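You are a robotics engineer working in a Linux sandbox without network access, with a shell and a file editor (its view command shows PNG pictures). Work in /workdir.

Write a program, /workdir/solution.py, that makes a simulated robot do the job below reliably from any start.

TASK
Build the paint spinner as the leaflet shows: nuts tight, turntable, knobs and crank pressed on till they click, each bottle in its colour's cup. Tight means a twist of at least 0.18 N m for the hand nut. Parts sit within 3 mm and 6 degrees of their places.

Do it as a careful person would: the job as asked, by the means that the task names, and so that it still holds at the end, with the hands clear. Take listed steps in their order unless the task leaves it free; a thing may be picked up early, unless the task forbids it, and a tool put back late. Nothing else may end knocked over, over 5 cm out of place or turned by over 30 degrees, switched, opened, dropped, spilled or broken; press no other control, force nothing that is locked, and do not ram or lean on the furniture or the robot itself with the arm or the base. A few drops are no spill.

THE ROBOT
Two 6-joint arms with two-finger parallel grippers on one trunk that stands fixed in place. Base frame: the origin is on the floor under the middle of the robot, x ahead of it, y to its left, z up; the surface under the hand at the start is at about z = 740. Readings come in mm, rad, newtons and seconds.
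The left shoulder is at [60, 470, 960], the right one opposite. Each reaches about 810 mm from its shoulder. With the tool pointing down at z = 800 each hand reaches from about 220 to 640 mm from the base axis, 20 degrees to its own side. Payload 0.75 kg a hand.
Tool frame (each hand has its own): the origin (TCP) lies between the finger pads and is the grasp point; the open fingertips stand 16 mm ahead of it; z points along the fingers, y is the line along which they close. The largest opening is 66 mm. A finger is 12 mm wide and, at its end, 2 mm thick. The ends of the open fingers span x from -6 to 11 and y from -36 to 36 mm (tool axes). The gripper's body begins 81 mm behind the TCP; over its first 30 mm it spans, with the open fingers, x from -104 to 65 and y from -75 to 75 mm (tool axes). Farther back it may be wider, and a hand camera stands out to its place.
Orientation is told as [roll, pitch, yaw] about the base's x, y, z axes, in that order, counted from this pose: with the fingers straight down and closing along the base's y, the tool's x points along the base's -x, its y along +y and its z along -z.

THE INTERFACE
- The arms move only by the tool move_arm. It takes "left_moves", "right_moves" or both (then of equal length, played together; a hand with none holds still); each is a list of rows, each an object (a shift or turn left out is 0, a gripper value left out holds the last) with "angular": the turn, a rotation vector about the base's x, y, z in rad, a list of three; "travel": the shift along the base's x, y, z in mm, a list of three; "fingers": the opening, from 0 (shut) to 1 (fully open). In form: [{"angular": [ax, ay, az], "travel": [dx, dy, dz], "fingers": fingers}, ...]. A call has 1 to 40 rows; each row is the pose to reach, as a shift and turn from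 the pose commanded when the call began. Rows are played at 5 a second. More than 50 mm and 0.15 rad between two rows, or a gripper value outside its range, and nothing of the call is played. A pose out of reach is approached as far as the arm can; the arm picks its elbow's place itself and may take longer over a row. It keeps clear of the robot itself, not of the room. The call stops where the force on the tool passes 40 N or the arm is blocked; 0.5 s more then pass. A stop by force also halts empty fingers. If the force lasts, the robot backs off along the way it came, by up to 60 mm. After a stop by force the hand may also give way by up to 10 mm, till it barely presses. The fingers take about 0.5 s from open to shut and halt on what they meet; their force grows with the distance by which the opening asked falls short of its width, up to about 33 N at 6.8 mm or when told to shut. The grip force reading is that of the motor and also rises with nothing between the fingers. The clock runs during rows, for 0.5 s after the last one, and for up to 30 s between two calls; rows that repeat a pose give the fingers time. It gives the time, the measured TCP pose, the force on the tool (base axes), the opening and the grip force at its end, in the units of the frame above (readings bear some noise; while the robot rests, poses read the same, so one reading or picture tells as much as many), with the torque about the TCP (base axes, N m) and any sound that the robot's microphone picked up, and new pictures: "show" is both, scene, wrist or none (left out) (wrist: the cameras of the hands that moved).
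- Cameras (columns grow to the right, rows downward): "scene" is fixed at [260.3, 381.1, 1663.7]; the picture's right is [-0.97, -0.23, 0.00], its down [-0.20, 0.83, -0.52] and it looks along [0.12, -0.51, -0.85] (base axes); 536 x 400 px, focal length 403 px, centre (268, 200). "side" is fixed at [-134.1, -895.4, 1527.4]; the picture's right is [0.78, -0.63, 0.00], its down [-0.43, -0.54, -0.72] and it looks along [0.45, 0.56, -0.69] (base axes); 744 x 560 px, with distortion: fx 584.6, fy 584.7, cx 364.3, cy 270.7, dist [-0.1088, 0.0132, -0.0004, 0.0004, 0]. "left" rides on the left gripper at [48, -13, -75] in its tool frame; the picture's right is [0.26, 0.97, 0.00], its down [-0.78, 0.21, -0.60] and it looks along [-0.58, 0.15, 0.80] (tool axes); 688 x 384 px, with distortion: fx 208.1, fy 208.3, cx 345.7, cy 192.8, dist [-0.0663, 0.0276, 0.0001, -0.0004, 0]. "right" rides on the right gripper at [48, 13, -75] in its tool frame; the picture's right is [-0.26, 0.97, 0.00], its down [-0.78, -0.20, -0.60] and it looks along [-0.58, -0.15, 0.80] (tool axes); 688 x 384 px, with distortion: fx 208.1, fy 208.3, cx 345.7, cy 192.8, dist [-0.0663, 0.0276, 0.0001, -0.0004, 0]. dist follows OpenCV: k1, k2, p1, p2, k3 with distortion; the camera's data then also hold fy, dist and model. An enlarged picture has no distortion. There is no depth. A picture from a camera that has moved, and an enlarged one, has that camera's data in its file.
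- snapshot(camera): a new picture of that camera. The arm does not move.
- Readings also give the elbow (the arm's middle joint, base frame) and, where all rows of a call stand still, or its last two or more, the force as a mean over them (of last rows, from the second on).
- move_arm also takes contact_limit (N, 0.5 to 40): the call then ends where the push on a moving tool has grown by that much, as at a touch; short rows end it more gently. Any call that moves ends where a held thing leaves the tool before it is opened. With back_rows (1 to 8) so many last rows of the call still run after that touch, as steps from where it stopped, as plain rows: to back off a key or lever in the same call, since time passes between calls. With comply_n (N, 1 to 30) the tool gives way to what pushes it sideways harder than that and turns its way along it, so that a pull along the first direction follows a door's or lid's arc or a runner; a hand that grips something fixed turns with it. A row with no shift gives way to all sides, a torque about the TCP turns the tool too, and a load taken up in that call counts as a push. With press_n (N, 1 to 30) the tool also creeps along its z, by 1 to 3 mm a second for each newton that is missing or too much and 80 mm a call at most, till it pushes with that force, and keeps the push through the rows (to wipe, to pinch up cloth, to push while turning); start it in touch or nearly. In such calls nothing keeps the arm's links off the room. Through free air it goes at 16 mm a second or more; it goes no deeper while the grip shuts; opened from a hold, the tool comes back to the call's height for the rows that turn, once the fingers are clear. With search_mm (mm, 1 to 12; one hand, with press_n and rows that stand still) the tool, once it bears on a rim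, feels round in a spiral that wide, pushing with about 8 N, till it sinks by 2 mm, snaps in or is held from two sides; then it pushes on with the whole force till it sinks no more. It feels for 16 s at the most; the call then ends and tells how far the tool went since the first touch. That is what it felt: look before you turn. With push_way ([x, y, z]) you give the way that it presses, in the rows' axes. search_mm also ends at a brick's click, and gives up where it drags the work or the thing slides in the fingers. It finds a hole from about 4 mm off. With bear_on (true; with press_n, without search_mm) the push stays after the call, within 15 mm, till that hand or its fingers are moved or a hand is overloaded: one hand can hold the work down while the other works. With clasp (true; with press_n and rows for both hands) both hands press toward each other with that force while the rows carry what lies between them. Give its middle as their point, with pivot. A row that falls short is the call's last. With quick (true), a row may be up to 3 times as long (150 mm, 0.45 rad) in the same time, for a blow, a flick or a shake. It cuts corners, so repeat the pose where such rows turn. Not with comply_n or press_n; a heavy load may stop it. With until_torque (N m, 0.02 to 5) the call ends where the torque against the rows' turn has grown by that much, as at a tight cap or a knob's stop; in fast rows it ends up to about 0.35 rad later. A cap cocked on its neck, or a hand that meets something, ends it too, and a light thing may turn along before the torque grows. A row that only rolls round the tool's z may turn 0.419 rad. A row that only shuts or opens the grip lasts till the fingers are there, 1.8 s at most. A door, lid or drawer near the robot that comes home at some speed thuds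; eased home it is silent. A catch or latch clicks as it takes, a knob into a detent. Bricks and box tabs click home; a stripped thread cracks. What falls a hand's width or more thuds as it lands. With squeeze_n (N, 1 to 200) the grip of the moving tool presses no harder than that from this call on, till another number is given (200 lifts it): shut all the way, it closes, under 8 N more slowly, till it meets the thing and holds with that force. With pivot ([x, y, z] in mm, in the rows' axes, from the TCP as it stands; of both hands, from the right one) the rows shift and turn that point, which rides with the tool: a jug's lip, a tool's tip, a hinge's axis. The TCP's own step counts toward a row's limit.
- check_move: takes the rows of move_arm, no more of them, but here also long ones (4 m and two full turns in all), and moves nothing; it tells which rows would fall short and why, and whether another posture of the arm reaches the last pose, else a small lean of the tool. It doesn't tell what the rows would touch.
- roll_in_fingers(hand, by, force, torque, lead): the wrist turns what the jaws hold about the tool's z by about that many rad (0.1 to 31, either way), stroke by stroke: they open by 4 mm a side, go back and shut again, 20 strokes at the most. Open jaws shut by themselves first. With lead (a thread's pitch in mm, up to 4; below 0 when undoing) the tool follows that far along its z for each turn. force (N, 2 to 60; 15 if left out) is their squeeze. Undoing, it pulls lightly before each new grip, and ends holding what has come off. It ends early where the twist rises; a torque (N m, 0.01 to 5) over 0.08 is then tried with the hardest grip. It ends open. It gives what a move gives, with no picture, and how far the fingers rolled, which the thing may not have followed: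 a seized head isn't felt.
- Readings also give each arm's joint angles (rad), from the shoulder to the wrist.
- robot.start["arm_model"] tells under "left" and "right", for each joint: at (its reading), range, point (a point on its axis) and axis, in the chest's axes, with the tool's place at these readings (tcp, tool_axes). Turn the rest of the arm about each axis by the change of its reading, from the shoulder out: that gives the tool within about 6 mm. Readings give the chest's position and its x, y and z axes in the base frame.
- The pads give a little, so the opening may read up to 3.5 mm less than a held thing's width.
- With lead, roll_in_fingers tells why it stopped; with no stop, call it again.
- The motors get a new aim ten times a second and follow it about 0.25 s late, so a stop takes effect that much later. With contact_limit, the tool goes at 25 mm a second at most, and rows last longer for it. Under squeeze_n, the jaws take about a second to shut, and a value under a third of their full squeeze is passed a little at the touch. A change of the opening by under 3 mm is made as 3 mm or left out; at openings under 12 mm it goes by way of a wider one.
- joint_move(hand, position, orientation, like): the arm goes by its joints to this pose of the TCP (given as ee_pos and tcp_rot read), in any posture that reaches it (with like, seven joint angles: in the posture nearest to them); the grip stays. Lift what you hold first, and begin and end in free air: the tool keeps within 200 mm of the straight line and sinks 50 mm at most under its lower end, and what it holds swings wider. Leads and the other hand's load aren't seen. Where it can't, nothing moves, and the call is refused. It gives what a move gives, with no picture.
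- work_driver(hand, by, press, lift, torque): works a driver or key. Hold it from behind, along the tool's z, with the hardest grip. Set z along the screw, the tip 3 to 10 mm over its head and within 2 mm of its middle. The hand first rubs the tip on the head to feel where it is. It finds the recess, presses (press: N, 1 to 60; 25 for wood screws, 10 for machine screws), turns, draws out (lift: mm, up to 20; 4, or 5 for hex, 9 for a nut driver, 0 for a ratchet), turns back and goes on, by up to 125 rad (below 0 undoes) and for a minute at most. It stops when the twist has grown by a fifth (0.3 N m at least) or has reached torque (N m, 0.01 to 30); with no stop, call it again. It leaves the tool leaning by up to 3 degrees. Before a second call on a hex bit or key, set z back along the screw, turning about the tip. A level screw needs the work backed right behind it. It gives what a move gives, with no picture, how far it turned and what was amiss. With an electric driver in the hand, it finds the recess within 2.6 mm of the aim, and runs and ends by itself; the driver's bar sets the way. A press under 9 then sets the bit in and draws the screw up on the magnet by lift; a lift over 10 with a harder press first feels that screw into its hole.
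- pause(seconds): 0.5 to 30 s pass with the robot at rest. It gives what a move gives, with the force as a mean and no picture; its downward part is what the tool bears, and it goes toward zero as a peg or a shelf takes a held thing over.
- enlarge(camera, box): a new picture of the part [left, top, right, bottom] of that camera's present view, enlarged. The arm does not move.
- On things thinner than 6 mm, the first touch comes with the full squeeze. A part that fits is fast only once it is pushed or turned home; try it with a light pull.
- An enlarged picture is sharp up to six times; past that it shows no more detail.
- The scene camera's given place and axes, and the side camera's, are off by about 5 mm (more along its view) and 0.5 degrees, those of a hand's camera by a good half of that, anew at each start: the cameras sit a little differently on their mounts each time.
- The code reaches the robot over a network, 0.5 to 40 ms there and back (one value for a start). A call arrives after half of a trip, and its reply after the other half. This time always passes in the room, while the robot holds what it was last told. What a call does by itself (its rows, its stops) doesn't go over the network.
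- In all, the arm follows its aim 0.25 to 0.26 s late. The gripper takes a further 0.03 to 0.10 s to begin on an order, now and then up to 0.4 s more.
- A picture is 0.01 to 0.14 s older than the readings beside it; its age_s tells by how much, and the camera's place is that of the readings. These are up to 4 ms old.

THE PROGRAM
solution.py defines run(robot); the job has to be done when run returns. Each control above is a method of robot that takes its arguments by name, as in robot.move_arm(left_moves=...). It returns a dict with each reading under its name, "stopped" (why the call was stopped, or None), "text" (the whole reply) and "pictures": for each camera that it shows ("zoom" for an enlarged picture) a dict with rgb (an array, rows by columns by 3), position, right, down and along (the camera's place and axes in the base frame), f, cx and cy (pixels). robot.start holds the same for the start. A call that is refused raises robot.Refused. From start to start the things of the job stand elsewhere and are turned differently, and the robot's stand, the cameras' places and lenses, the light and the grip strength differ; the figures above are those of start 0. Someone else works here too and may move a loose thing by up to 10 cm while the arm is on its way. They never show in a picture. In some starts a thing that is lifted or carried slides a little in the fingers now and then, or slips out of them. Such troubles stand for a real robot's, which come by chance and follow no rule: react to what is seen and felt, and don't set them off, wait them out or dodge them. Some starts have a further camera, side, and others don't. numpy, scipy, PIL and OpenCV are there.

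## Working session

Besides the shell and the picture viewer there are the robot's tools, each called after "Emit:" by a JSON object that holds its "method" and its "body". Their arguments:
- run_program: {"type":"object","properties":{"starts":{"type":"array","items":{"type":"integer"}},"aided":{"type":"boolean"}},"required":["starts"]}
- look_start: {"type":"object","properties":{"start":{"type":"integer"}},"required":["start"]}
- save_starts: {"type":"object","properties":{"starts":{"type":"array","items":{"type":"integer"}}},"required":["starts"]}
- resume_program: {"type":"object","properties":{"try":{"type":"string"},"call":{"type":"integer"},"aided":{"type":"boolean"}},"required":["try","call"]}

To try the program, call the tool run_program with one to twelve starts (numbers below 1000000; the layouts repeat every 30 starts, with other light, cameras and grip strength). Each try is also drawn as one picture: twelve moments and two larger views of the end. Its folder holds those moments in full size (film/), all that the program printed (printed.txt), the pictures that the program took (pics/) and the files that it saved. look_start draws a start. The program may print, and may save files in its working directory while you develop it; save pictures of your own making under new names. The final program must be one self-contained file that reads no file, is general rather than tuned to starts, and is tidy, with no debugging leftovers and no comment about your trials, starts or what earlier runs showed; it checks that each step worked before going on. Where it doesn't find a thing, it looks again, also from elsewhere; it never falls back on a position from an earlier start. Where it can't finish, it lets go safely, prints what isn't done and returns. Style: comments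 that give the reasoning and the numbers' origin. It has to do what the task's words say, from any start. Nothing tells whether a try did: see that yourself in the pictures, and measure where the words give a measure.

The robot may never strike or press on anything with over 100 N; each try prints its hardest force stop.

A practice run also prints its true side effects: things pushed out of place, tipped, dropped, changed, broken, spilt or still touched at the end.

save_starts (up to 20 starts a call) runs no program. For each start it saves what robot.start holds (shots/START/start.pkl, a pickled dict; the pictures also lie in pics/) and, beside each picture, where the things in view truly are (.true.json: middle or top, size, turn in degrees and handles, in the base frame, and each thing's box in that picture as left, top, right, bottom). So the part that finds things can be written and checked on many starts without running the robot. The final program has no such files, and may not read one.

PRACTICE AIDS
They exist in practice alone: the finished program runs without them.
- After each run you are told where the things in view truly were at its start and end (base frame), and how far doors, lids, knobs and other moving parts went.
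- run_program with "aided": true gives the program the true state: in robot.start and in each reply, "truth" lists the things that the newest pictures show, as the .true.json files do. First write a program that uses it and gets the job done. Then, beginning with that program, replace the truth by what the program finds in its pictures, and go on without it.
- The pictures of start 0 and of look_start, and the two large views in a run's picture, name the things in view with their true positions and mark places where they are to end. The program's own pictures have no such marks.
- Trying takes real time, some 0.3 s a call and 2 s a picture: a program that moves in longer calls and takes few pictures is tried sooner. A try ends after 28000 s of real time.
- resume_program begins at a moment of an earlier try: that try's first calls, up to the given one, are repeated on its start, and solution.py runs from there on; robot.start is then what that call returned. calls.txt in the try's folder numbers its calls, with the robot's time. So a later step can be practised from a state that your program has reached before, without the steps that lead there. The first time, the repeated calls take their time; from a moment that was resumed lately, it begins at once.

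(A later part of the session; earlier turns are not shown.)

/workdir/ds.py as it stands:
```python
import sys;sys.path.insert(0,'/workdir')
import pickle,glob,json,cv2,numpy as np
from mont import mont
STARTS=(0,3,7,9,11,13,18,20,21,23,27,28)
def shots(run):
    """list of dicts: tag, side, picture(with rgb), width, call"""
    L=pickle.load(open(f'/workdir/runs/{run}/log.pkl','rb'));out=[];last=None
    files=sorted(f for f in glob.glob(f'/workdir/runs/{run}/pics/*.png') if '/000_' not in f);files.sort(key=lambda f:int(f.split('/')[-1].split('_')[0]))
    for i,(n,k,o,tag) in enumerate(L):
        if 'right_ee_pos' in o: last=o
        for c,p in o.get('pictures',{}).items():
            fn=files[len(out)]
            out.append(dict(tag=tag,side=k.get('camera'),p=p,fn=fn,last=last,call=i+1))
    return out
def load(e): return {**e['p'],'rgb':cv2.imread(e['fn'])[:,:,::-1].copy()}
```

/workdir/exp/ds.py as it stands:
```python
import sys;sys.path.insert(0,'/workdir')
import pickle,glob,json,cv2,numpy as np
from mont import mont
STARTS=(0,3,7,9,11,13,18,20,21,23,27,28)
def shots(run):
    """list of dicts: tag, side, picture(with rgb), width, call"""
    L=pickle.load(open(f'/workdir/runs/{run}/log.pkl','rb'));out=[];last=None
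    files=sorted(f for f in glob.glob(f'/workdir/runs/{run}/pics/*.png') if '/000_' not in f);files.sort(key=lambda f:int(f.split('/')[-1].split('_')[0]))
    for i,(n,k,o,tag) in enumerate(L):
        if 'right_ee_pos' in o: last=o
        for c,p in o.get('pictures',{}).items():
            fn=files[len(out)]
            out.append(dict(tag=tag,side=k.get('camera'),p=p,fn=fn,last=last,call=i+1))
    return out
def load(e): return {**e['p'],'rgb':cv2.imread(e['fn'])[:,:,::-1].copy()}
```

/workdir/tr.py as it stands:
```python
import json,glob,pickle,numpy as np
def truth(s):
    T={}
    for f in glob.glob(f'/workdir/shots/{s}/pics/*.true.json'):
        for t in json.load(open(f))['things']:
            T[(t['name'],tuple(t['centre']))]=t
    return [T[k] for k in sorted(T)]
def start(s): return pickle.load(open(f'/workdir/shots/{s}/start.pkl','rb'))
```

```bash
cd /workdir && cat src/i_plan.py src/j_bench.py
```

```text
# ---------------------------------------------------------------------------------------------
# Planning: how to hold a part so that the hand can reach, and has room, both where the part is
# and where it goes. A part that is too far away or lies badly is set down on the way.
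# ---------------------------------------------------------------------------------------------

class Grip(NamedTuple):
    width: float            # between the pads
    heights: tuple          # where on the part the pads may sit
    floor: float            # how low on it the fingertips may go while it stands
    squeeze: float          # N
    leans: int = 90         # how far the hand may lean from the part's axis, in degrees
    radius: float = 0.0     # for a wall: how far from the axis it is,
    slope: float = 0.0      # and how far it leans outward, in degrees
    slack: float = 6.0      # the gap at each pad while the hand is open


GRIPS = {
    "crank gear": Grip(18.6, (38,), 12, 25, 60), "double gear": Grip(19.7, (27.5,), 22.2, 30, 60),
    "spindle": Grip(15.9, (42,), 23.5, 25, 120), "spacer": Grip(18, (24, 17), 2, 20, 130),
    "bridge": Grip(46.2, (2.9,), -5, 33, 40, slack=4.5), "nut": Grip(25.2, (10.5,), 2, 25, 60),
    "turntable": Grip(16.8, (12.5,), 4.5, 30, 60), "knob": Grip(26, (12.5,), 3.5, 30, 100),
    "crank": Grip(21.1, (9.5,), 1.5, 30, 60), "grip": Grip(15.7, (16,), 2, 30, 130, slack=5),
    "guard": Grip(3.2, (34,), -99, 30, 60, 71.9, 9.5), "dish": Grip(0.6, (10.5,), -99, 7, 30, 50.8, 45, 4.2),
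    **{colour + " bottle": Grip(23.8, (34,), 2, 10, 130) for colour in CUPS},
}
SPINS = np.array([pose(rz(a)) for a in np.radians(np.arange(0, 360, 15))])
LIFT = 60.0         # a hand has to be able to rise this far from where it works
DETOUR = 2.5        # the cost of setting a part down on the way: that of a lean of 55 degrees


def opening_for(kind):
    return GRIPS[kind].width + 2 * GRIPS[kind].slack


@cache
def holds(kind):
    """The tool's poses in the part's frame, and how much worse each is than a straight, deep hold.
    The hand leans about the line along which it closes, so that both pads lie flat on the part."""
    grip, found = GRIPS[kind], []
    depths = (12,) if kind == "dish" else (3,) if grip.radius else (3, 10, 12.5, 14.3)
    turns = (0, 180) if grip.radius or kind in NOT_ROUND else (0,)
    # Each site: how far along the part, how high, the floor there, the hand's turn, and a cost.
    sites = [(0, height, grip.floor, turn, 0.1 * k) for k, height in enumerate(grip.heights) for turn in turns]
    if kind == "bridge":            # anywhere between the collar and the crank's hole
        sites += [(along, *site[1:4], (along / 50) ** 2) for along in (30, -20, 50) for site in sites]
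    if kind == "crank":             # above its arm, the hub can be held from any side
        sites += [(0, 13, 9.3, turn, 1) for turn in range(30, 360, 30)]
    for (along, height, floor, turn, cost), lean in product(sites, np.radians(range(-grip.leans, grip.leans + 1, 10))):
        least = TIP - (height - floor - 7 * abs(np.sin(lean))) / np.cos(lean) if abs(lean) < 1.3 else 0
        for depth in {max(least, depth) for depth in depths}:
            if depth < TIP - 1.4:
                R = rx(-np.radians(grip.slope)) @ rz(np.radians(turn)) @ ry(-lean) @ DOWN
                found.append((pose(R, (along, grip.radius, height)) @ shift(-1, 0, -depth),
                              cost + min((lean / 0.6) ** 2, 2 + abs(lean)) + 0.3 * (depth / 12.5) ** 6))
    return np.array([G for G, _ in found]), np.array([cost for _, cost in found])


def alike(kind, M):
    """The poses in which a part looks the same as in M; the first has its y level."""
    if kind in NOT_ROUND:
        return M[None]
    return M @ pose(rz(np.arctan2(-M[2, 1], -M[2, 0]))) @ SPINS


def raised(M, height):
    return shift(z=height) @ M


def effort(arm, room, poses, opening, lift=LIFT):
    """How awkward each of an array of tool poses is: infinite if out of reach or in something."""
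    flat = poses.reshape(-1, 4, 4)
    q = arm.joints_for(flat)
    good = within_range(q) & within_range(arm.joints_for(raised(flat, lift)))
    clear = np.where(good, 0.0, -1.0)
    for points in (hand_points(opening)[::17], hand_points(opening)):       # a few points rule most poses out
        for some in np.array_split(np.flatnonzero(clear >= 0), good.sum() // 500 + 1):
            clear[some] = room.clearance(flat[some], points)
    cost = (0.4 * ramp(q[:, 2], 0.8, 0.46) + 0.12 * q[:, 3] ** 2 + ramp(q[:, 4], 0.6, 0.2) + 0.3 * ramp(q[:, 4], 1.9, 2.1)
            + 0.03 * q[:, 5] ** 2 + 0.5 * ramp(abs(q[:, 5]), 2.5, 2.9) + 1.5 * ramp(clear, 5, 0) ** 2 + 0.3 * ramp(clear, 12, 4))
    return np.where(clear >= 0, cost, np.inf).reshape(poses.shape[:-2])


def with_spare(cost, steps):
    """The costs for a hand that also has to be able to turn so many of SPINS' steps each way."""
    return np.max([np.roll(cost, k, -1) for k in range(-steps, steps + 1)], axis=0)


def free_spots(room, usable, kind, shoulders, count):
    """Flat, bare places for a part, with room round them and near these shoulders."""
    radius = SHAPES[kind].size / 2 * (0.9 if GRIPS[kind].radius else 1) + 5
    X = MAP_CORNER + np.stack(np.indices(MAP_SIZE), -1) * CELL
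    heights = np.where((room.heights == PEG_TOP) & (kind == "guard"), MAT, room.heights)    # it may stand on a peg
    flat = np.maximum(*(distance_to((heights != floor) | ~usable) for floor in (TABLE, MAT)))
    worth = np.minimum(distance_to(room.heights > PEG_TOP) - radius, 70) + np.minimum(distance_to(room.heights > MAT), radius + 15)
    for shoulder in shoulders:
        worth -= 0.5 * np.maximum(abs(np.linalg.norm(X - shoulder[:2], axis=-1) - 460) - 90, 0)
    worth[flat < radius] = -np.inf
    spots = []
    while len(spots) < count and worth.max() > -np.inf:
        cell = np.unravel_index(worth.argmax(), MAP_SIZE)
        spots.append(np.r_[X[cell], heights[cell]])
        worth[np.linalg.norm(X - X[cell], axis=-1) < 50] = -np.inf
    return spots


def stops_for(part, M, room, usable):
    """Poses in which a part can be set down on its way."""
    kind, stops = part.kind, []
    if kind == "bridge" and tilt_of(M) < 0.12:                      # back on its rails, turned end for end
        stops.append(M @ pose(rz(np.pi)))
    for shoulders, count in [(SHOULDER.values(), 3)] + [([shoulder], 2) for shoulder in SHOULDER.values()]:
        for k, spot in enumerate(free_spots(room, usable, kind, shoulders, count)):
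            stops += [resting(kind, 0, yaw, spot) for yaw in np.radians(range(0, 360, 30 if kind in NOT_ROUND else 360))]
            if tilt_of(M) > 1 and 90 in RESTS[kind] and k == 0:
                stops += [resting(kind, 90, yaw, spot) for yaw in np.radians(range(0, 360, 45))]
    return stops


class Move(NamedTuple):
    cost: float             # of the whole way to the seat
    arm: Arm
    hold: np.ndarray        # the tool in the frame of the part as it lies
    stop: np.ndarray        # where the part is set down; None for its seat


def plan(arms, part, room, usable, seat_cost, avoid=(), level=False):
    """The first move of the cheapest way for a part to its seat. seat_cost(arm, holds) tells what
    each hold costs there; avoid lists tool poses that failed; level asks for a stop on the way."""
    kind, opening = part.kind, opening_for(part.kind)
    G, own = holds(kind)
    X = part.points
    lowest = X[X[:, 2] < X[:, 2].min() + 1]
    floor = np.median(np.minimum(room.heights[cells(lowest)], MAT))     # surer than the part's height in a picture
    M = raised(part.M, max(floor - X[:, 2].min(), 0) + (kind == "bridge") * 1.5)
    tools = alike(kind, M)[None] @ G[:, None]
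    worry = sum(3 * ramp(np.linalg.norm(tools[..., :3, :3] - N[:3, :3], axis=(-2, -1)), 1.0, 0.3) for N in avoid)
    here = np.array([effort(arm, room, tools, opening) + worry for arm in arms])
    leave = here.min(2) + own                                           # for each arm and hold
    arrive = np.array([seat_cost(arm, G) for arm in arms])
    options = [(leave + arrive + 2 * DETOUR * level, None)]
    if options[0][0].min() > DETOUR + 1:
        stops = stops_for(part, M, room, usable)
        there = np.array([[effort(arm, room, alike(kind, N)[None] @ G[:, None], opening).min(1) for arm in arms]
                          for N in stops]).reshape(len(stops), len(arms), len(G))
        onward = (there + own + arrive).min((1, 2))                     # from each stop to the seat
        second = np.array([(there + own + cost).min((1, 2)) + DETOUR + rest for cost, rest in zip(there, onward)])
        options += [(leave + cost + DETOUR + rest, N)
                    for N, cost, rest in zip(stops, there, np.minimum(onward, second.min(0, initial=np.inf)))]
    cost, stop = min(options, key=lambda option: option[0].min())
    if cost.min() == np.inf:
        raise Failure(f"no hand can bring the {kind} to its place")
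    k, hold = np.unravel_index(cost.argmin(), cost.shape)
    return Move(cost.min(), arms[k], inv(M) @ tools[hold, here[k, hold].argmin()], stop)


# ---------------------------------------------------------------------------------------------
# The leaflet's steps.
# ---------------------------------------------------------------------------------------------

class Step(NamedTuple):
    kind: str
    host: str               # the part that it goes on
    seat: tuple             # its foot's place on the host
    entry: float            # how far above the seat it first has to fit
    spare: int = 0          # how many of SPINS' steps the hand has to be able to turn there, each way


SPACER_TOP, BRIDGE_TOP = 33.9, 39.7
STEPS = [
    Step("crank gear", "base", (CRANK_X, PIN_Y, 0), PIN_TOP),
    Step("double gear", "base", (DOUBLE_X, PIN_Y, 0), PIN_TOP, 1),
    Step("spindle", "base", (SPINDLE_X, PIN_Y, 0), PIN_TOP, 1),
    *(Step("spacer", "base", (x, PIN_Y, 0), POST_TOP) for x in (-POST_X, POST_X)),
    Step("bridge", "base", (0, PIN_Y, SPACER_TOP), POST_TOP - SPACER_TOP),
    *(Step("nut", "base", (x, PIN_Y, BRIDGE_TOP), POST_TOP - BRIDGE_TOP, 1) for x in (-POST_X, POST_X)),
    Step("guard", "bridge", (SPINDLE_X, 0, 5.8), 6.2),
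    Step("turntable", "spindle", (0, 0, 53.5), 10.3),
    Step("dish", "turntable", (0, 0, 3), 17.7),
    Step("knob", "turntable", (0, 0, 3.6), 17.1),
    Step("crank", "crank gear", (0, 0, 51.2), 8.8),
    Step("grip", "crank", (THROW, 0, 8.3), 12.7),
    *(Step(colour + " bottle", "base", (*CUPS[colour], 0), CUP_TOP) for colour in CUPS),
]
# The finger under the dish's rim can't go down into the guard: the dish is let go on the hub, this
# far above its seat and with the held side (its +y) tipped up.
DISH_RELEASE = shift(z=10) @ pose(rx(np.radians(12)))


def seats_for(step, host, base):
    """The poses in which the hand may leave a part on its host, and a cost for each."""
    seat = pose(base[:3, :3], apply(host, step.seat))
    if step.kind == "bridge":
        return seat[None], np.zeros(1)
    if step.kind == "crank":        # it turns freely, but the leaflet shows it pointing along the base
        return seat @ SPINS, 1 - SPINS[:, 0, 0]
    return seat @ SPINS @ (DISH_RELEASE if step.kind == "dish" else np.eye(4)), np.zeros(len(SPINS))


def seat_costs(arm, room, step, seats, G):
    """For each hold and each of the seat's poses."""
    poses, extra = seats
    return with_spare(effort(arm, room, poses[None] @ G[:, None], opening_for(step.kind)), step.spare) + extra


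# ---------------------------------------------------------------------------------------------
# The work bench: what is known of it, looking, and moving the hands over it.
# ---------------------------------------------------------------------------------------------

GOOD_FIT = 0.5


class Bench:
    def __init__(self, robot):
        self.robot = robot
        self.arms = self.right, self.left = Arm(robot, "right"), Arm(robot, "left")
        self.base = self.heights = self.usable = None
        self.parts = []

    def survey_views(self, aside=0.0):
        """Pictures of the whole work area, from above the leaflet's top. The parts lie within
        530 mm of the base to either side; the wall at the table's end is some 300 mm farther."""
        views = []
        for arm in self.arms:
            self.park(*(other for other in self.arms if other is not arm))
            rows = [y for y in self.base.M[1, 3] + aside + np.arange(-420, 430, 120) if (y < 0) == (arm is self.right)]
            for k, y in enumerate(rows):
                for x in (290, 450, 610)[::(-1) ** k]:
                    way = np.array([x, y, 0]) - SHOULDER[arm.side] * (1, 1, 0)
                    reach = np.linalg.norm(way)
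                    M = pose(hand_axes(heading(way), np.interp(reach, (250, 450, 560, 720), (-0.05, 0.05, 0.25, 0.35))),
                             SHOULDER[arm.side] + way * min(560 / reach, 1) + (0, 0, 60))
                    arm.swing_to(arm.joints_for(M), WIDE_OPEN)
                    sight = arm.tool @ arm.mount[:, 3]
                    views.append(arm.look(sight[:3] + 370 * arm.tool[:3, :3] @ CLEAR_SIGHT, 340))
                    views[-1].note_wood()
        return views

    def survey(self):
        """Calibrates the arms, finds all parts and maps the table."""
        high_views, views = [], []
        self.base = Part("base", calibrate_arms(self.arms, high_views))
        for aside in (0, 60):
            views += self.survey_views(aside)
            chart = colour_chart(views, {colour_of(kind) for kind in KIT} | {"wood", "mat"})
            self.parts = find_parts(views, chart, KIT, [self.base])
            if len(self.parts) == len(KIT):
                break
        self.heights = height_map(views + high_views, chart, self.things())
        self.usable = footprint(np.concatenate([part.points for part in self.things()]))    # surely on the table
        for part in self.parts:
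            if part.kind == "bridge":
                self.usable &= ~footprint(part.points)                                     # it hides its rails

    def things(self, *without):
        return [part for part in [self.base] + self.parts if part not in without]

    def room(self, *without):
        return Room(self.heights, self.things(*without, *(arm.load for arm in self.arms)))

    def in_front(self, part):
        """The shapes and poses of what may hide this part."""
        return [(other.shape, other.M) for other in self.things(part)
                if np.linalg.norm(other.middle - part.middle) < (other.shape.size + part.shape.size) / 2 + 90]

    def see(self, views, part, prior, reach=0):
        """Fits a part to these views, from up to reach mm off. Keeps the fit if it is good."""
        others, M = self.in_front(part), part.M
        if reach:
            pixels_a_mm = np.clip(40 / part.shape.size, 0.6, 1.5)
            M = slide_into_place(views[0].shrunk(int(round(views[0].scale(part.middle) / pixels_a_mm))), part.shape, M, reach)[1]
        M = sharpen(views, part.kind, M, prior, others)[0]
        merit = merit_of(views, part.kind, M, others)
        if merit > GOOD_FIT:
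            part.put(M, part.carrier)
        return merit

    def moving_points(self, arm, opening=None):
        """Points on the hand and on what it holds, in the tool's frame."""
        points = hand_points(round(max(arm.width, opening or 0)))
        if arm.load is None:
            return points
        X = arm.load.shape.points
        return np.r_[points, with_margin(apply(arm.load.local, X[::len(X) // 600 + 1]), 2)]

    def travel(self, arm, goal, opening=None):
        """Takes the hand straight up, across and straight down to a pose, as low as there is room."""
        room, points, start = self.room(), self.moving_points(arm, opening), arm.tool
        droop = min(4 + gap(start, goal)[0] / 20, 14)       # a long move keeps less well to its way
        routes = []
        for rise, pull in product((0, 12, 30, 55, 85, 120, 170, 230), (0, 0.25)):
            top = max(start[2, 3], goal[2, 3]) + rise
            ends = [raised(M, top - M[2, 3]) for M in (start, goal)]
            inner = [moved(M, np.r_[0, 0, 0, (SHOULDER[arm.side] - M[:3, 3]) * (pull, pull, 0)]) for M in ends]
            corners = [arm.joints_for(M) for M in ([ends[0], *inner, ends[1]] if pull else ends)]
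            path = np.concatenate([np.linspace(a, b, int(abs(b - a).max() / 0.025) + 2) for a, b in zip(corners, corners[1:])])
            clear = room.clearance(np.array([raised(forward(arm.side, q), -droop) for q in path]), points).min()
            routes.append((min(clear, droop), ends, corners))
            if clear >= droop:
                break
        _, ends, corners = max(routes, key=lambda route: route[0])
        if ends[0][2, 3] > start[2, 3] + 1:
            arm.move(ends[0], 20)
        for q in corners[1:]:
            arm.swing_to(q, opening)
        if ends[1][2, 3] > goal[2, 3] + 1:
            arm.move(goal, 20)

    def park(self, *arms):
        for arm in arms:
            M = forward(arm.side, PARKED[arm.side])
            if gap(arm.tool, M)[0] > 60:
                if self.heights is None:
                    arm.swing_to(PARKED[arm.side])
                else:
                    self.travel(arm, M)

    def use(self, arm):
        self.park(*(other for other in self.arms if other is not arm))
        return arm

    def nearer_arm(self, X):
        reach = [np.linalg.norm((X - SHOULDER[arm.side])[:2]) for arm in self.arms]
        return self.right if reach[0] < max(reach[1], 620) else self.left

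    def look_from_above(self, arm, X, distance, yaws=(0, 0.6, -0.6, 1.2, -1.2), leans=(0.2, 0, 0.45, -0.2, 0.7)):
        """Takes the camera to the first of these viewpoints on X that the arm can reach."""
        room, bearing = self.room(), heading(X - SHOULDER[arm.side])
        poses = np.array([arm.viewpoint(X, distance + farther, hand_axes(bearing + yaw, lean))
                          for farther in (0, 50, 120) for yaw in yaws for lean in leans])
        good = within_range(arm.joints_for(poses)) & (room.clearance(raised(poses, -15), hand_points(WIDE_OPEN)) > 10)
        self.travel(arm, poses[good.argmax() if good.any() else -1], None if arm.load else WIDE_OPEN)

    def inspect(self, part):
        """Measures a loose part from close by. Tells whether it is still there."""
        arm = self.use(self.nearer_arm(part.middle))
        self.look_from_above(arm, part.middle, 165 + part.shape.size / 3)
        view = arm.look(part.middle, 1.1 * part.shape.size + 45)
        merit = self.see([view], part, resting_belief(part.M, 0.12), 15)
        if merit < 0.65:
            other, M = recognise(view, part.kind, part.middle, 20)
            if other > max(merit, GOOD_FIT):
                merit = other
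                part.put(M, None)
        if merit < GOOD_FIT:
            return False
        # A slight tilt can't be told from none in one picture, and most parts stand or lie level.
        axis = part.M[:3, 2]
        level = unit(axis * (1, 1, 0)) if abs(axis[2]) < 0.5 else UPWARD
        M = pose(swing(axis, level) @ part.M[:3, :3], part.M[:3, 3])
        M = moved(M, np.r_[0, 0, 0, part.middle - apply(M, part.shape.middle)])
        M = sharpen([view], part.kind, M, resting_belief(M, 0.004), self.in_front(part))[0]
        if merit_of([view], part.kind, M, self.in_front(part)) > merit - 0.04:
            part.put(M, None)
        return True
```

```bash
cd /workdir && cat src/k_hands.py exp/rec.py exp/dev.py; ls exp runs; cat src/ORDER
```

```text
# ---------------------------------------------------------------------------------------------
# Taking parts, setting them down and fitting them.
# ---------------------------------------------------------------------------------------------

class Mishap(Exception):
    """A move that went wrong, after which the step can be tried again."""


def way_out(tool):
    """The direction in which the open fingers slide off a part: as near to upward as their pads allow."""
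    return unit(UPWARD - tool[:3, 1] * tool[2, 1])


def offset(M, d):
    return shift(*d) @ M


class Builder(Bench):
    def __init__(self, robot):
        super().__init__(robot)
        self.fitted = {}

    def take(self, arm, part, hold):
        """Picks a part up and measures how it sits in the hand."""
        grip, opening = GRIPS[part.kind], opening_for(part.kind)
        out = way_out(part.M @ hold)
        self.travel(self.use(arm), offset(part.M @ hold, 35 * out), opening)
        before = part.M
        view = arm.look(part.middle, 1.1 * part.shape.size + 35)
        if self.see([view], part, resting_belief(part.M, 0.01 if part.shape.size < 80 else 0.03), 14) < GOOD_FIT:
            raise Mishap("isn't where it was")
        if part.kind not in NOT_ROUND:              # a round part's turn about its axis doesn't matter
            hold = pose(rz(-heading((inv(before) @ part.M)[:3, 0]))) @ hold
        goal = part.M @ hold
        arm.approach(offset(goal, 22 * out), 10 * out, within=1.0, tries=2)
        arm.move(goal, 5, learn=False)
        if (arm.tool - goal)[:3, 3] @ out > 3.5:
            arm.move(offset(goal, 35 * out), 10)
            raise Mishap("blocked the fingers")
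        arm.fingers(0, grip.squeeze)
        if abs(arm.width - grip.width + 1) > 3:
            arm.fingers(opening)
            arm.move(offset(goal, 35 * out), 10)
            raise Mishap("wasn't between the fingers")
        arm.load = part
        part.put(part.M, arm)
        arm.move(raised(arm.tool, 8), 4)
        arm.move(raised(arm.tool, 32), 10)
        self.check_load(arm)

    def check_load(self, arm):
        part = arm.load
        view = arm.look(part.middle, 1.1 * part.shape.size + 20)
        prior = belief((0.02, 0.04, 0.02), (2.5, 1.5, 2.5), arm.tool[:3, :3])
        if self.see([view], part, prior) < GOOD_FIT:
            raise Mishap("can't be seen in the hand")

    def let_go(self, arm, carrier):
        part, arm.load = arm.load, None
        part.put(part.M, carrier)
        arm.fingers(opening_for(part.kind))
        arm.move(offset(arm.tool, 25 * way_out(arm.tool)), 8)

    def sink(self, arm, goal, past=1.5):
        """Lowers the hand toward a pose in short stretches, which the soft joints turn into a push
        of 25 N at the most. Returns how far above the pose it ends."""
        height = arm.tool[2, 3] - goal[2, 3]
        while True:
            aim = max(height - 8, -past)
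            arm.move(raised(goal, aim), 4, learn=False)
            height = arm.tool[2, 3] - goal[2, 3]
            if aim == -past or height > aim + 3.5:
                return height

    def set_down(self, arm, M):
        part, room = arm.load, self.room()
        tools = alike(part.kind, M) @ inv(part.local)
        goal = tools[effort(arm, room, raised(tools, 2), opening_for(part.kind)).argmin()]
        self.travel(arm, raised(goal, 25))
        self.check_load(arm)
        self.sink(arm, goal, 6)
        self.let_go(arm, None)

    def sight_pose(self, arm, goal, X):
        """The nearest pose to one above the goal from which the camera sees the place X past the
        fingers and their load."""
        ring = X + 7 * np.array([(1, 0, 0), (0, 1, 0), (-1, 0, 0), (0, -1, 0), (0, 0, -1)])
        offsets = [np.r_[far * rz(a)[:2, 0], up] for far in (0, 20, 35, 50, 70, 90, 115) for up in (0, 20, 45)
                   for a in (np.radians(range(0, 360, 30)) if far else [0])]
        poses = np.array([offset(goal, d) for d in sorted(offsets, key=np.linalg.norm)])
        good = within_range(arm.joints_for(poses))
        good &= self.room().clearance(raised(poses, -4), self.moving_points(arm)) > 3
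        fingers = finger_shape(arm.width)
        near = [(part.shape, part.M) for part in self.things(arm.load)
                if part.carrier is self.base and np.linalg.norm(part.middle - X) < 130]
        best = []
        for M in poses[good]:
            camera = M @ arm.mount
            eye, seen = camera[:3, 3], apply(inv(camera), ring)
            rays, far = unit(ring - eye), np.linalg.norm(ring - eye, axis=1)
            shown = (abs(seen[:, :2]) < seen[:, 2:] * (1.2, 0.75)).all(1)
            for shape, N in [(fingers, M), (arm.load.shape, M @ arm.load.local)] + near:
                shown &= shape.hit(apply(inv(N), eye), rays @ N[:3, :3]) > far - 22
            best.append((shown.sum(), M))
            if shown.all():
                break
        return max(best, key=lambda b: b[0], default=(0, raised(goal, 45)))[1]

    def see_base(self, arm, X):
        """Measures the base anew, most exactly near the place X."""
        views, others = [arm.look(), arm.look(X, 70)], self.in_front(self.base)
        if self.see(views[:1], self.base, belief((0.005, 0.005, 0.03), (6, 6, 2.5))) < GOOD_FIT:
            M = fit(views[:1], BASE, self.base.M, belief((0.005, 0.005, 0.1), (15, 15, 3)), others=others)[0]
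            if merit_of(views[:1], "base", M, others) < GOOD_FIT:
                raise Mishap("lost sight of the base")
            self.base.put(M, None)
        prior = belief((0.003, 0.003, 0.004), (1.2, 1.2, 0.8))
        self.base.put(fit(views, FITTINGS, self.base.M, prior, (4, 4, 3, 2), others)[0], None)
        return views

    def meshing(self, arm, step, seat):
        """The seat, turned by under half a tooth so that the teeth fall between those of its mate."""
        mate = self.fitted["crank gear" if step.kind == "double gear" else "double gear"]
        self.see([arm.look(mate.middle, 125)], mate, belief((0.004, 0.004, 0.1), (0.4, 0.4, 0.4)))
        turn_of = lambda M: heading((inv(self.base.M) @ M)[:3, 0])
        wanted = np.pi / 10 - 3 * (turn_of(mate.M) - np.pi)
        return seat @ pose(rz(wrap(wanted - turn_of(seat), 2 * np.pi / TEETH[step.kind])))

    def bring_over(self, arm, step):
        """Takes the load to just above where it enters, by sight. Returns the tool's pose at the seat."""
        part, host = arm.load, self.fitted[step.host]
        seats = lambda: seats_for(step, host.M, self.base.M)
        choice = seat_costs(arm, self.room(), step, seats(), inv(part.local)[None])[0].argmin()
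        goal = seats()[0][choice] @ inv(part.local)
        X = apply(host.M, step.seat) + (0, 0, step.entry)
        if step.kind == "bridge":
            X = apply(self.base.M, (SPINDLE_X, PIN_Y, 60))
        self.travel(arm, self.sight_pose(arm, raised(goal, step.entry + 14), X))
        views = self.see_base(arm, X)
        if host is not self.base:
            self.see(views[1:], host, belief((0.01, 0.01, 0.1 if host.kind == "crank" else 0.01), (1, 1, 0.7)))
        self.check_load(arm)
        seat = seats()[0][choice]
        if step.kind in ("double gear", "spindle"):
            seat = self.meshing(arm, step, seat)
        goal = seat @ inv(part.local)
        clear = step.entry + 3 - (seat[2, 3] - apply(host.M, step.seat)[2])
        self.travel(arm, raised(goal, clear + 12 + OVER.get(step.kind, 0)))
        arm.approach(raised(goal, clear + OVER.get(step.kind, 0)), 10 * UPWARD)
        return goal, clear


OVER = {"bridge": 9.5, "guard": 18}     # these first pass loosely over the spindle
import pickle
class Rec:
    def __init__(s,r): s.r=r;s.start=r.start;s.Refused=r.Refused;s.log=[];s.tag=None;s.extra=None
    def __getattr__(s,n):
        def f(**k):
            o=getattr(s.r,n)(**k);e={a:b for a,b in o.items() if a not in('pictures','text')}
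            e['pictures']={c:{a:b for a,b in p.items() if a!='rgb'} for c,p in o.get('pictures',{}).items()}
            s.log.append((n,k,e,s.tag));return o
        return f
    def save(s): pickle.dump(s.log,open('log.pkl','wb'))
import sys,time;sys.path.insert(0,'/workdir')
from ds import *
from tr import truth,start
for _f in open('/workdir/src/ORDER').read().split(): exec(compile(open('/workdir/'+_f).read(),'/workdir/'+_f,'exec'))
np.set_printoptions(precision=2,suppress=True,linewidth=200)
TOLD={'right':from_twist(np.array([-0.4483,-0.5822,1.7594,47.30,13.20,-72.98])),'left':from_twist(np.array([-0.5436,-0.4182,1.2642,48.07,-13.10,-75.38]))}
class FA:
    joints_for=Arm.joints_for
    def __init__(s,side): s.side=side;s.offset=np.zeros(6);s.told_mount=TOLD[side];s.mount=TOLD[side].copy();s.width=66;s.mount_doubt=5;s.balance=np.ones(3,np.float32)/255
def mkview(e,arms):
    a=arms[e['side']];a.width=e['last'][e['side']+'_grip_width'];a.q=inverse(a.side,camera_pose(e['p'])@inv(a.told_mount));return View(load(e),a)
def draw(v,items,k=1,gam=0.7,others=(),mask=False,crop=None):
    im=cv2.resize((np.clip(v.rgb/255.,0,1)**gam*255).astype(np.uint8),None,fx=k,fy=k,interpolation=cv2.INTER_CUBIC)
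    if mask:
        cs,_=cv2.findContours(cv2.resize(v.hidden,None,fx=k,fy=k),cv2.RETR_LIST,cv2.CHAIN_APPROX_SIMPLE);cv2.drawContours(im,cs,-1,(255,0,255),1)
    for sh,M in items:
        E=Edges(v,sh,M,others,spacing=5/k)
        for u,o in zip(E.uv,E.outline): cv2.circle(im,tuple(np.round(((u+0.5)*k-0.5)*16).astype(int)),10,(0,255,0) if o else (0,255,255),-1,cv2.LINE_AA,4)
    if crop is not None:
        c=(v.project(items[0][1][:3,3]+items[0][1][:3,2]*crop[1])*k);h=crop[0]*v.scale(items[0][1][:3,3])*k
        im=cv2.getRectSubPix(im,(int(2*h),int(2*h)),tuple(map(float,c)))
    return im
def calibrated(s):
    c=pickle.load(open('/workdir/exp/cal9.pkl','rb'))[s];arms={h:FA(h) for h in TOLD}
    for h in arms: arms[h].offset,arms[h].mount=c[h];arms[h].mount_doubt=1.5;arms[h].balance=c['balance'][h]
    return arms,c['base']
WOOD=np.array([160,135,98],np.float32)
def wood_of(S,h):
    W=[]
    for e in S:
        if e['side']==h and e['tag']=='cal':
            im=load(e)['rgb'][::4,::4];H,Sa,V=cv2.split(cv2.cvtColor(im.astype(np.float32)/255,cv2.COLOR_RGB2HSV));m=(H>22)&(H<60)&(Sa>0.25)&(Sa<0.65)&(V>0.3)
            W.append(np.median(im[m],0))
    return np.median(W,0)
def balanced(arms,S):
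    for h,a in arms.items(): a.balance=(WOOD/wood_of(S,h)/255).astype(np.float32)
_C={}
def closeups(tag,starts=STARTS):
    """(start, view, truth thing) for each close-up of this part"""
    out=[]
    for s in starts:
        if s not in _C: _C[s]=(calibrated(s),shots(f'009_start{s}'),truth(s))
        (arms,base),S,T=_C[s]
        for e in S:
            if e['tag']==tag:
                v=mkview(e,arms);c=[t for t in T if t['name']==tag]
                t=min(c,key=lambda t:np.linalg.norm(v.project(np.array(t['centre'],float))-v.size/2)) if c else None
                out.append((s,v,t))
    return out
def cut(v,X,half,px=340,gam=0.8):
    c=v.project(np.array(X,float));h=half*v.scale(np.array(X,float));k=px/2/h
    im=(np.clip(v.rgb*v.arm.balance,0,1)**gam*255).astype(np.uint8)
    return cv2.warpAffine(im,np.array([[k,0,px/2-k*c[0]],[0,k,px/2-k*c[1]]]),(px,px),flags=cv2.INTER_CUBIC)
from scipy.spatial import cKDTree
REST=belief((0.004,0.004,1),(30,30,0.5))
def refine(build,p,items,names,rounds=5,L=3):
    """items: [view,M,guess,prior]; joint refinement of dimensions and poses"""
    for rd in range(rounds):
        sh=build(p);H=np.eye(len(names))/2.**2;g=np.zeros(len(names));alt=[build({**p,k:p[k]+0.01}) for k in names];back=[]
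        for it in items:
            v,M,G,prior=it[:4];oth=it[4] if len(it)>4 else ()
            G=G.copy()
            M,_=fit([v],sh,M,prior,(L,),oth,guess=G);it[1]=M;E=Edges(v,sh,M,oth,spacing=4)
            if len(E.X)<8: back.append(None);continue
            r,w=E.by_gradient(v,L);w=w/(1+(r/(0.4*L))**2)**2/0.7**2/max(w.sum()/100,1);eye=apply(inv(M),v.eye);X=apply(inv(M),E.X);D=[]
            for a in alt:
                XB=a.edges(eye,4/v.scale(M[:3,3]))[0];dd,j=cKDTree(XB).query(X);Y=np.where(dd[:,None]<0.05,XB[j],X)
                D.append(((v.project(apply(M,Y))-E.uv)*E.normal).sum(1)/0.01)
            D=np.array(D).T;J=E.slopes(v,M[:3,3]);A=J.T@(J*w[:,None])+prior;B=J.T@(D*w[:,None]);c=J.T@(w*r)-prior@difference(M,G)
            H+=D.T@(D*w[:,None])-B.T@np.linalg.solve(A,B);g+=D.T@(w*r)-B.T@np.linalg.solve(A,c);back.append((A,B,c))
        d=np.linalg.solve(H,g)
        for it,b in zip(items,back):
            if b: it[1]=moved(it[1],np.linalg.solve(b[0],b[2]-b[1]@d))
        p={**p,**{k:p[k]+x for k,x in zip(names,d)}}
    sd=np.sqrt(np.diag(np.linalg.inv(H)))
    print(','.join('%s=%.2f'%(k,p[k])+('?' if s>0.2 else '') for k,s in zip(names,sd)),' agree',np.mean([agreement(it[0],sh,it[1]) for it in items],0))
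    return p
def phase(v,sh,M,count,steps=8):
    c=[M@pose(rz(k*2*np.pi/count/steps)) for k in range(steps)];return max(c,key=lambda N:sum(agreement(v,sh,N)[:2]))
def sheetof(items,sh,idx,half,z,px=380,fn='v/a.jpg',cols=4):
    ims=[]
    for i in idx:
        v,M=items[i][:2];k=px/2/half/v.scale(M[:3,3]);ims.append(cv2.resize(draw(v,[(sh,M)],k,0.8,crop=(half,z)),(px,px)))
    if fn: mont(ims,fn,cols)
    return ims
KIND={'crank gear':'crank gear','double gear':'double gear','spindle gear':'spindle','spacer':'spacer','gear bridge':'bridge','hand nut':'nut','splash guard':'guard','paper dish':'dish','crank':'crank','crank grip':'grip'}
exp:
cal.pkl
cal9.pkl
dev.py
ds.py
e1.py
e2.py
e3.py
e4.py
e5.py
e6.py
fake.py
g1.py
g2.py
g3.py
g4.py
g5.py
g5f.py
g6.py
g7.py
g8.py
geo.py
h1.py
h2.py
h3.py
h4.py
h5.py
h6.py
h7.py
k0.py
k1.py
kin.pkl
map0.pkl
map11.pkl
map13.pkl
map18.pkl
map20.pkl
map21.pkl
map23.pkl
map27.pkl
map28.pkl
map3.pkl
map7.pkl
map9.pkl
p1.py
p2.py
p3.py
p4.py
p5.py
p6.py
p7.py
p8.py
q1.py
q2.py
q3.py
r1.py
r2.py
rec.py
s1.py
s2.py
s3.py
s4.py
s5.py
t1.py
t2.py
t3.py

runs:
003_start0
004_start0
005_start0
005_start1
005_start17
005_start4
006_start1
006_start11
006_start28
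007_start0
008_start0
008_start4
009_start0
009_start11
009_start13
009_start18
009_start20
009_start21
009_start23
009_start27
009_start28
009_start3
009_start7
009_start9
010_start1
src/a_geom.py src/b_shape.py src/c_parts.py src/c_arm.py src/d_see.py src/e_cal.py src/f_start.py src/h_room.py src/g_find.py src/i_plan.py src/j_bench.py src/k_hands.py
```

View /workdir/start0/pics/000_side.png

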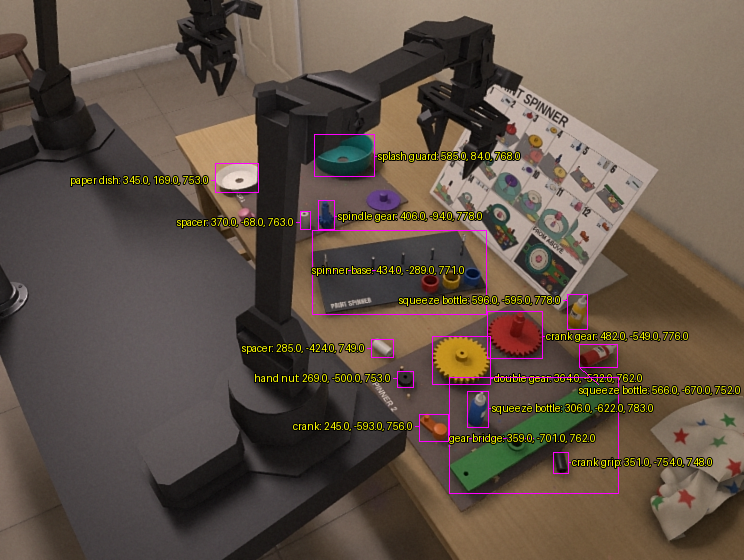

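```bash
cd /workdir && cat exp/e6.py exp/fake.py ds.py tr.py mont.py; ls v | head -50; cat runs/010_start1/printed.txt | head -40
```

```text
def run(robot):
    robot=Rec(robot);R,L=arms=[Arm(robot,s) for s in('right','left')];views=[];robot.tag='cal'
    base=calibrate_arms(arms,views)
    pickle.dump({**{a.side:(a.offset,a.mount,a.told_mount,a.balance) for a in arms},'base':base},open('cal.pkl','wb'))
    b=[t for t in robot.start['truth'] if t['name']=='spinner base'];print(base[:2,3],np.degrees(heading(base[:3,0])),b and (b[0]['centre'],b[0]['yaw']),len(views),R.reply['t'])
    P=np.array([330,20,1000.]);out=[]
    L.swing_to(L.joints_for(pose(hand_axes(-1.0),P)))
    for wrist,ops,yaws in(((330,-480,1130),(66,0),np.arange(8)*0.7-2.5),((380,-450,1000),(25,),np.arange(8)*0.7-2.2)):
        q=looking_from(R,np.array(wrist,float),P+(0,0,80),0);print(q);R.swing_to(q)
        for y in yaws:
            L.swing_to(L.joints_for(pose(hand_axes(-1.0+y),P)))
            for o in ops:
                L.fingers(o);L.fingers(o);robot.tag='hand';v=R.look(P+(0,0,90),280);out.append((L.tool,L.width,v.pose,v.f,v.centre,v.rgb.astype(np.uint8)))
    pickle.dump(out,open('hand.pkl','wb'));robot.save()
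import sys;sys.path.insert(0,'/workdir')
from tr import *
exec(open('/workdir/solution.py').read())
class Fake:
    Refused=Exception
    def __init__(s,n):
        s.start=start(n);s.start['truth']=truth(n);s.M={h:pose(Rotation.from_euler('xyz',s.start[h+'_tcp_rot']).as_matrix()@DOWN,s.start[h+'_ee_pos']) for h in('left','right')};s.n=0;s.t=0
    def rep(s,cam=None):
        o=dict(s.start);o['stopped']=None
        for h,M in s.M.items(): o[h+'_ee_pos']=M[:3,3].tolist();o[h+'_tcp_rot']=Rotation.from_matrix(M[:3,:3]@DOWN).as_euler('xyz').tolist()
        o['pictures']={**o['pictures'],'zoom':o['pictures']['left']};return o
    def move_arm(s,**k):
        for h in s.M:
            if h+'_moves' in k: r=k[h+'_moves'][-1];s.M[h]=pose(rot(r['angular'])@s.M[h][:3,:3],s.M[h][:3,3]+r['travel']);s.t+=0.5+0.2*len(k[h+'_moves'])
        return s.rep()
    def enlarge(s,**k): s.n+=1;return s.rep()
    snapshot=enlarge
import os;os.chdir('/tmp')
for n in (0,7,11,23): f=Fake(n);run(f);print(n,f.n,f.t)
import sys;sys.path.insert(0,'/workdir')
import pickle,glob,json,cv2,numpy as np
from mont import mont
STARTS=(0,3,7,9,11,13,18,20,21,23,27,28)
def shots(run):
    """list of dicts: tag, side, picture(with rgb), width, call"""
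    L=pickle.load(open(f'/workdir/runs/{run}/log.pkl','rb'));out=[];last=None
    files=sorted(f for f in glob.glob(f'/workdir/runs/{run}/pics/*.png') if '/000_' not in f);files.sort(key=lambda f:int(f.split('/')[-1].split('_')[0]))
    for i,(n,k,o,tag) in enumerate(L):
        if 'right_ee_pos' in o: last=o
        for c,p in o.get('pictures',{}).items():
            fn=files[len(out)]
            out.append(dict(tag=tag,side=k.get('camera'),p=p,fn=fn,last=last,call=i+1))
    return out
def load(e): return {**e['p'],'rgb':cv2.imread(e['fn'])[:,:,::-1].copy()}
import json,glob,pickle,numpy as np
def truth(s):
    T={}
    for f in glob.glob(f'/workdir/shots/{s}/pics/*.true.json'):
        for t in json.load(open(f))['things']:
            T[(t['name'],tuple(t['centre']))]=t
    return [T[k] for k in sorted(T)]
def start(s): return pickle.load(open(f'/workdir/shots/{s}/start.pkl','rb'))
import cv2,numpy as np
def mont(ims,fn,cols=2,w=None,labels=None):
    ims=[i.copy() for i in ims]
    if w: ims=[cv2.resize(i,(w,int(i.shape[0]*w/i.shape[1])),interpolation=cv2.INTER_AREA if w<i.shape[1] else cv2.INTER_CUBIC) for i in ims]
    H=max(i.shape[0] for i in ims);W=max(i.shape[1] for i in ims)
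    rows=(len(ims)+cols-1)//cols;o=np.zeros((rows*H,cols*W,3),np.uint8)
    for k,i in enumerate(ims):
        i=np.ascontiguousarray(i)
        if labels: cv2.putText(i,str(labels[k]),(4,16),0,0.5,(0,255,255),1,cv2.LINE_AA)
        o[k//cols*H:k//cols*H+i.shape[0],k%cols*W:k%cols*W+i.shape[1]]=i
    cv2.imwrite(fn,o[:,:,::-1],[cv2.IMWRITE_JPEG_QUALITY,92] if fn.endswith('jpg') else [])
a.jpg
leaf.png
p1.jpg
p11.jpg
sc0.jpg
sc1.jpg
sc2.jpg
[ 432.72923233 -278.61113808] 160.4754412200757 ([432.0, -273.0, 771.0], 161.0) 21 46.3
[-0.00725262 -0.18498612  2.2217597   1.34171081  1.53706416 -1.50309156]
[ 0.09218631  0.25982817  2.20660462  1.53410066  1.68240843 -1.82744904]
```

```bash
cd /workdir && head -c 1500 runs/010_start1/calls.txt; ls runs/010_start1 | head -20; python3 - <<'E'
import pickle
s=pickle.load(open('shots/1/start.pkl','rb'))
print(s.keys()); print(s['text'][:1500] if 'text' in s else '')
L=pickle.load(open('runs/010_start1/log.pkl','rb'))
print(L[3][2].keys())
E
```

```text
1 4.8 s move_arm
2 7.5 s move_arm
3 7.5 s enlarge
4 9.9 s move_arm
5 9.9 s enlarge
6 12.8 s move_arm
7 12.8 s enlarge
8 15.8 s move_arm
9 15.9 s enlarge
10 18.7 s move_arm
11 18.8 s enlarge
12 24.4 s move_arm
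13 24.5 s enlarge
14 27.5 s move_arm
15 27.6 s enlarge
16 30.8 s move_arm
17 30.9 s enlarge
18 34.3 s move_arm
19 34.4 s enlarge
20 37.2 s move_arm
21 37.3 s enlarge
22 42.6 s move_arm
23 42.6 s enlarge
24 46.3 s move_arm
25 51.3 s move_arm
26 51.3 s enlarge
27 54.2 s move_arm
28 54.2 s enlarge
29 57.3 s move_arm
30 57.3 s enlarge
31 62.2 s move_arm
32 62.3 s enlarge
33 67.0 s move_arm
34 67.0 s enlarge
35 71.5 s move_arm
36 71.5 s enlarge
37 74.8 s move_arm
38 74.9 s enlarge
39 78.2 s move_arm
40 78.2 s enlarge
41 82.1 s move_arm
42 82.1 s enlarge
43 87.4 s move_arm
44 87.5 s enlarge
45 92.2 s move_arm
46 97.3 s move_arm
47 102.7 s move_arm
48 108.0 s move_arm
49 108.8 s move_arm
50 109.5 s move_arm
51 109.5 s enlarge
52 110.7 s move_arm
53 111.4 s move_arm
54 111.5 s enlarge
55 113.8 s move_arm
56 115.4 s move_arm
57 116.1 s move_arm
58 116.1 s enlarge
59 117.3 s move_arm
60 118.0 s move_arm
61 118.1 s enlarge
62 120.4 s move_arm
63 122.4 s move_arm
64 123.1 s move_arm
65 123.2 s enlarge
66 124.3 s move_arm
67 125.1 s move_arm
68 125.1 s enlarge
69 127.5 s move_arm
70 129.2 s move_arm
71 129.9 s move_arm
72 130.0 s enlarge
73 131.1 s move_arm
74 131.9 s move_arm
75 131.9 s enlarge
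76 134.2 s move_arm
77 135.8 s move_arm
78 136.6 s move_arm
79 136.6 s enlarge
80 137.7 scal.pkl
calls.txt
film
film.png
hand.pkl
log.pkl
pics
printed.txt
solution.py
dict_keys(['stopped', 'text', 't', 'left_ee_pos', 'left_tcp_rot', 'left_force', 'left_moment', 'left_grip_width', 'left_finger_force', 'left_joint angles', 'left_elbow', 'right_ee_pos', 'right_tcp_rot', 'right_force', 'right_moment', 'right_grip_width', 'right_finger_force', 'right_joint angles', 'right_elbow', 'chest position', 'chest axes', 'pictures', 'arm_model'])
t: 0.0
left_ee_pos: [347.8, 68.1, 1004.1]
left_tcp_rot: [0.014, 0.009, 0.0]
left_force: [-0.3, -0.6, -0.3]
left_moment: [-0.01, 0.0, -0.02]
left_grip_width: 66.1
left_finger_force: 0.1
left_joint angles: [0.949, 0.506, 0.0, 1.028, 0.0, 1.623, 0.948]
left_elbow: [174.9, 308.8, 1193.0]
right_ee_pos: [302.5, -184.7, 1074.1]
right_tcp_rot: [-0.011, 0.007, 0.0]
right_force: [-0.8, -0.5, 0.1]
right_moment: [0.0, 0.0, 0.01]
right_grip_width: 66.1
right_finger_force: 0.0
right_joint angles: [0.867, 0.061, 0.0, 1.45, -0.002, 1.644, 0.866]
right_elbow: [110.1, -411.0, 1256.1]
chest position: [-0.0, -0.2, 959.9]
chest axes: [[1.0, 0.0, 0.0], [0.0, 1.0, 0.0], [0.0, 0.0, 1.0]]
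dict_keys(['stopped', 't', 'left_ee_pos', 'left_tcp_rot', 'left_force', 'left_moment', 'left_grip_width', 'left_finger_force', 'left_joint angles', 'left_elbow', 'right_ee_pos', 'right_tcp_rot', 'right_force', 'right_moment', 'right_grip_width', 'right_finger_force', 'right_joint angles', 'right_elbow', "right joints allow a turn about the tool's z of", 'chest position', 'chest axes', 'truth', 'pictures'])
```

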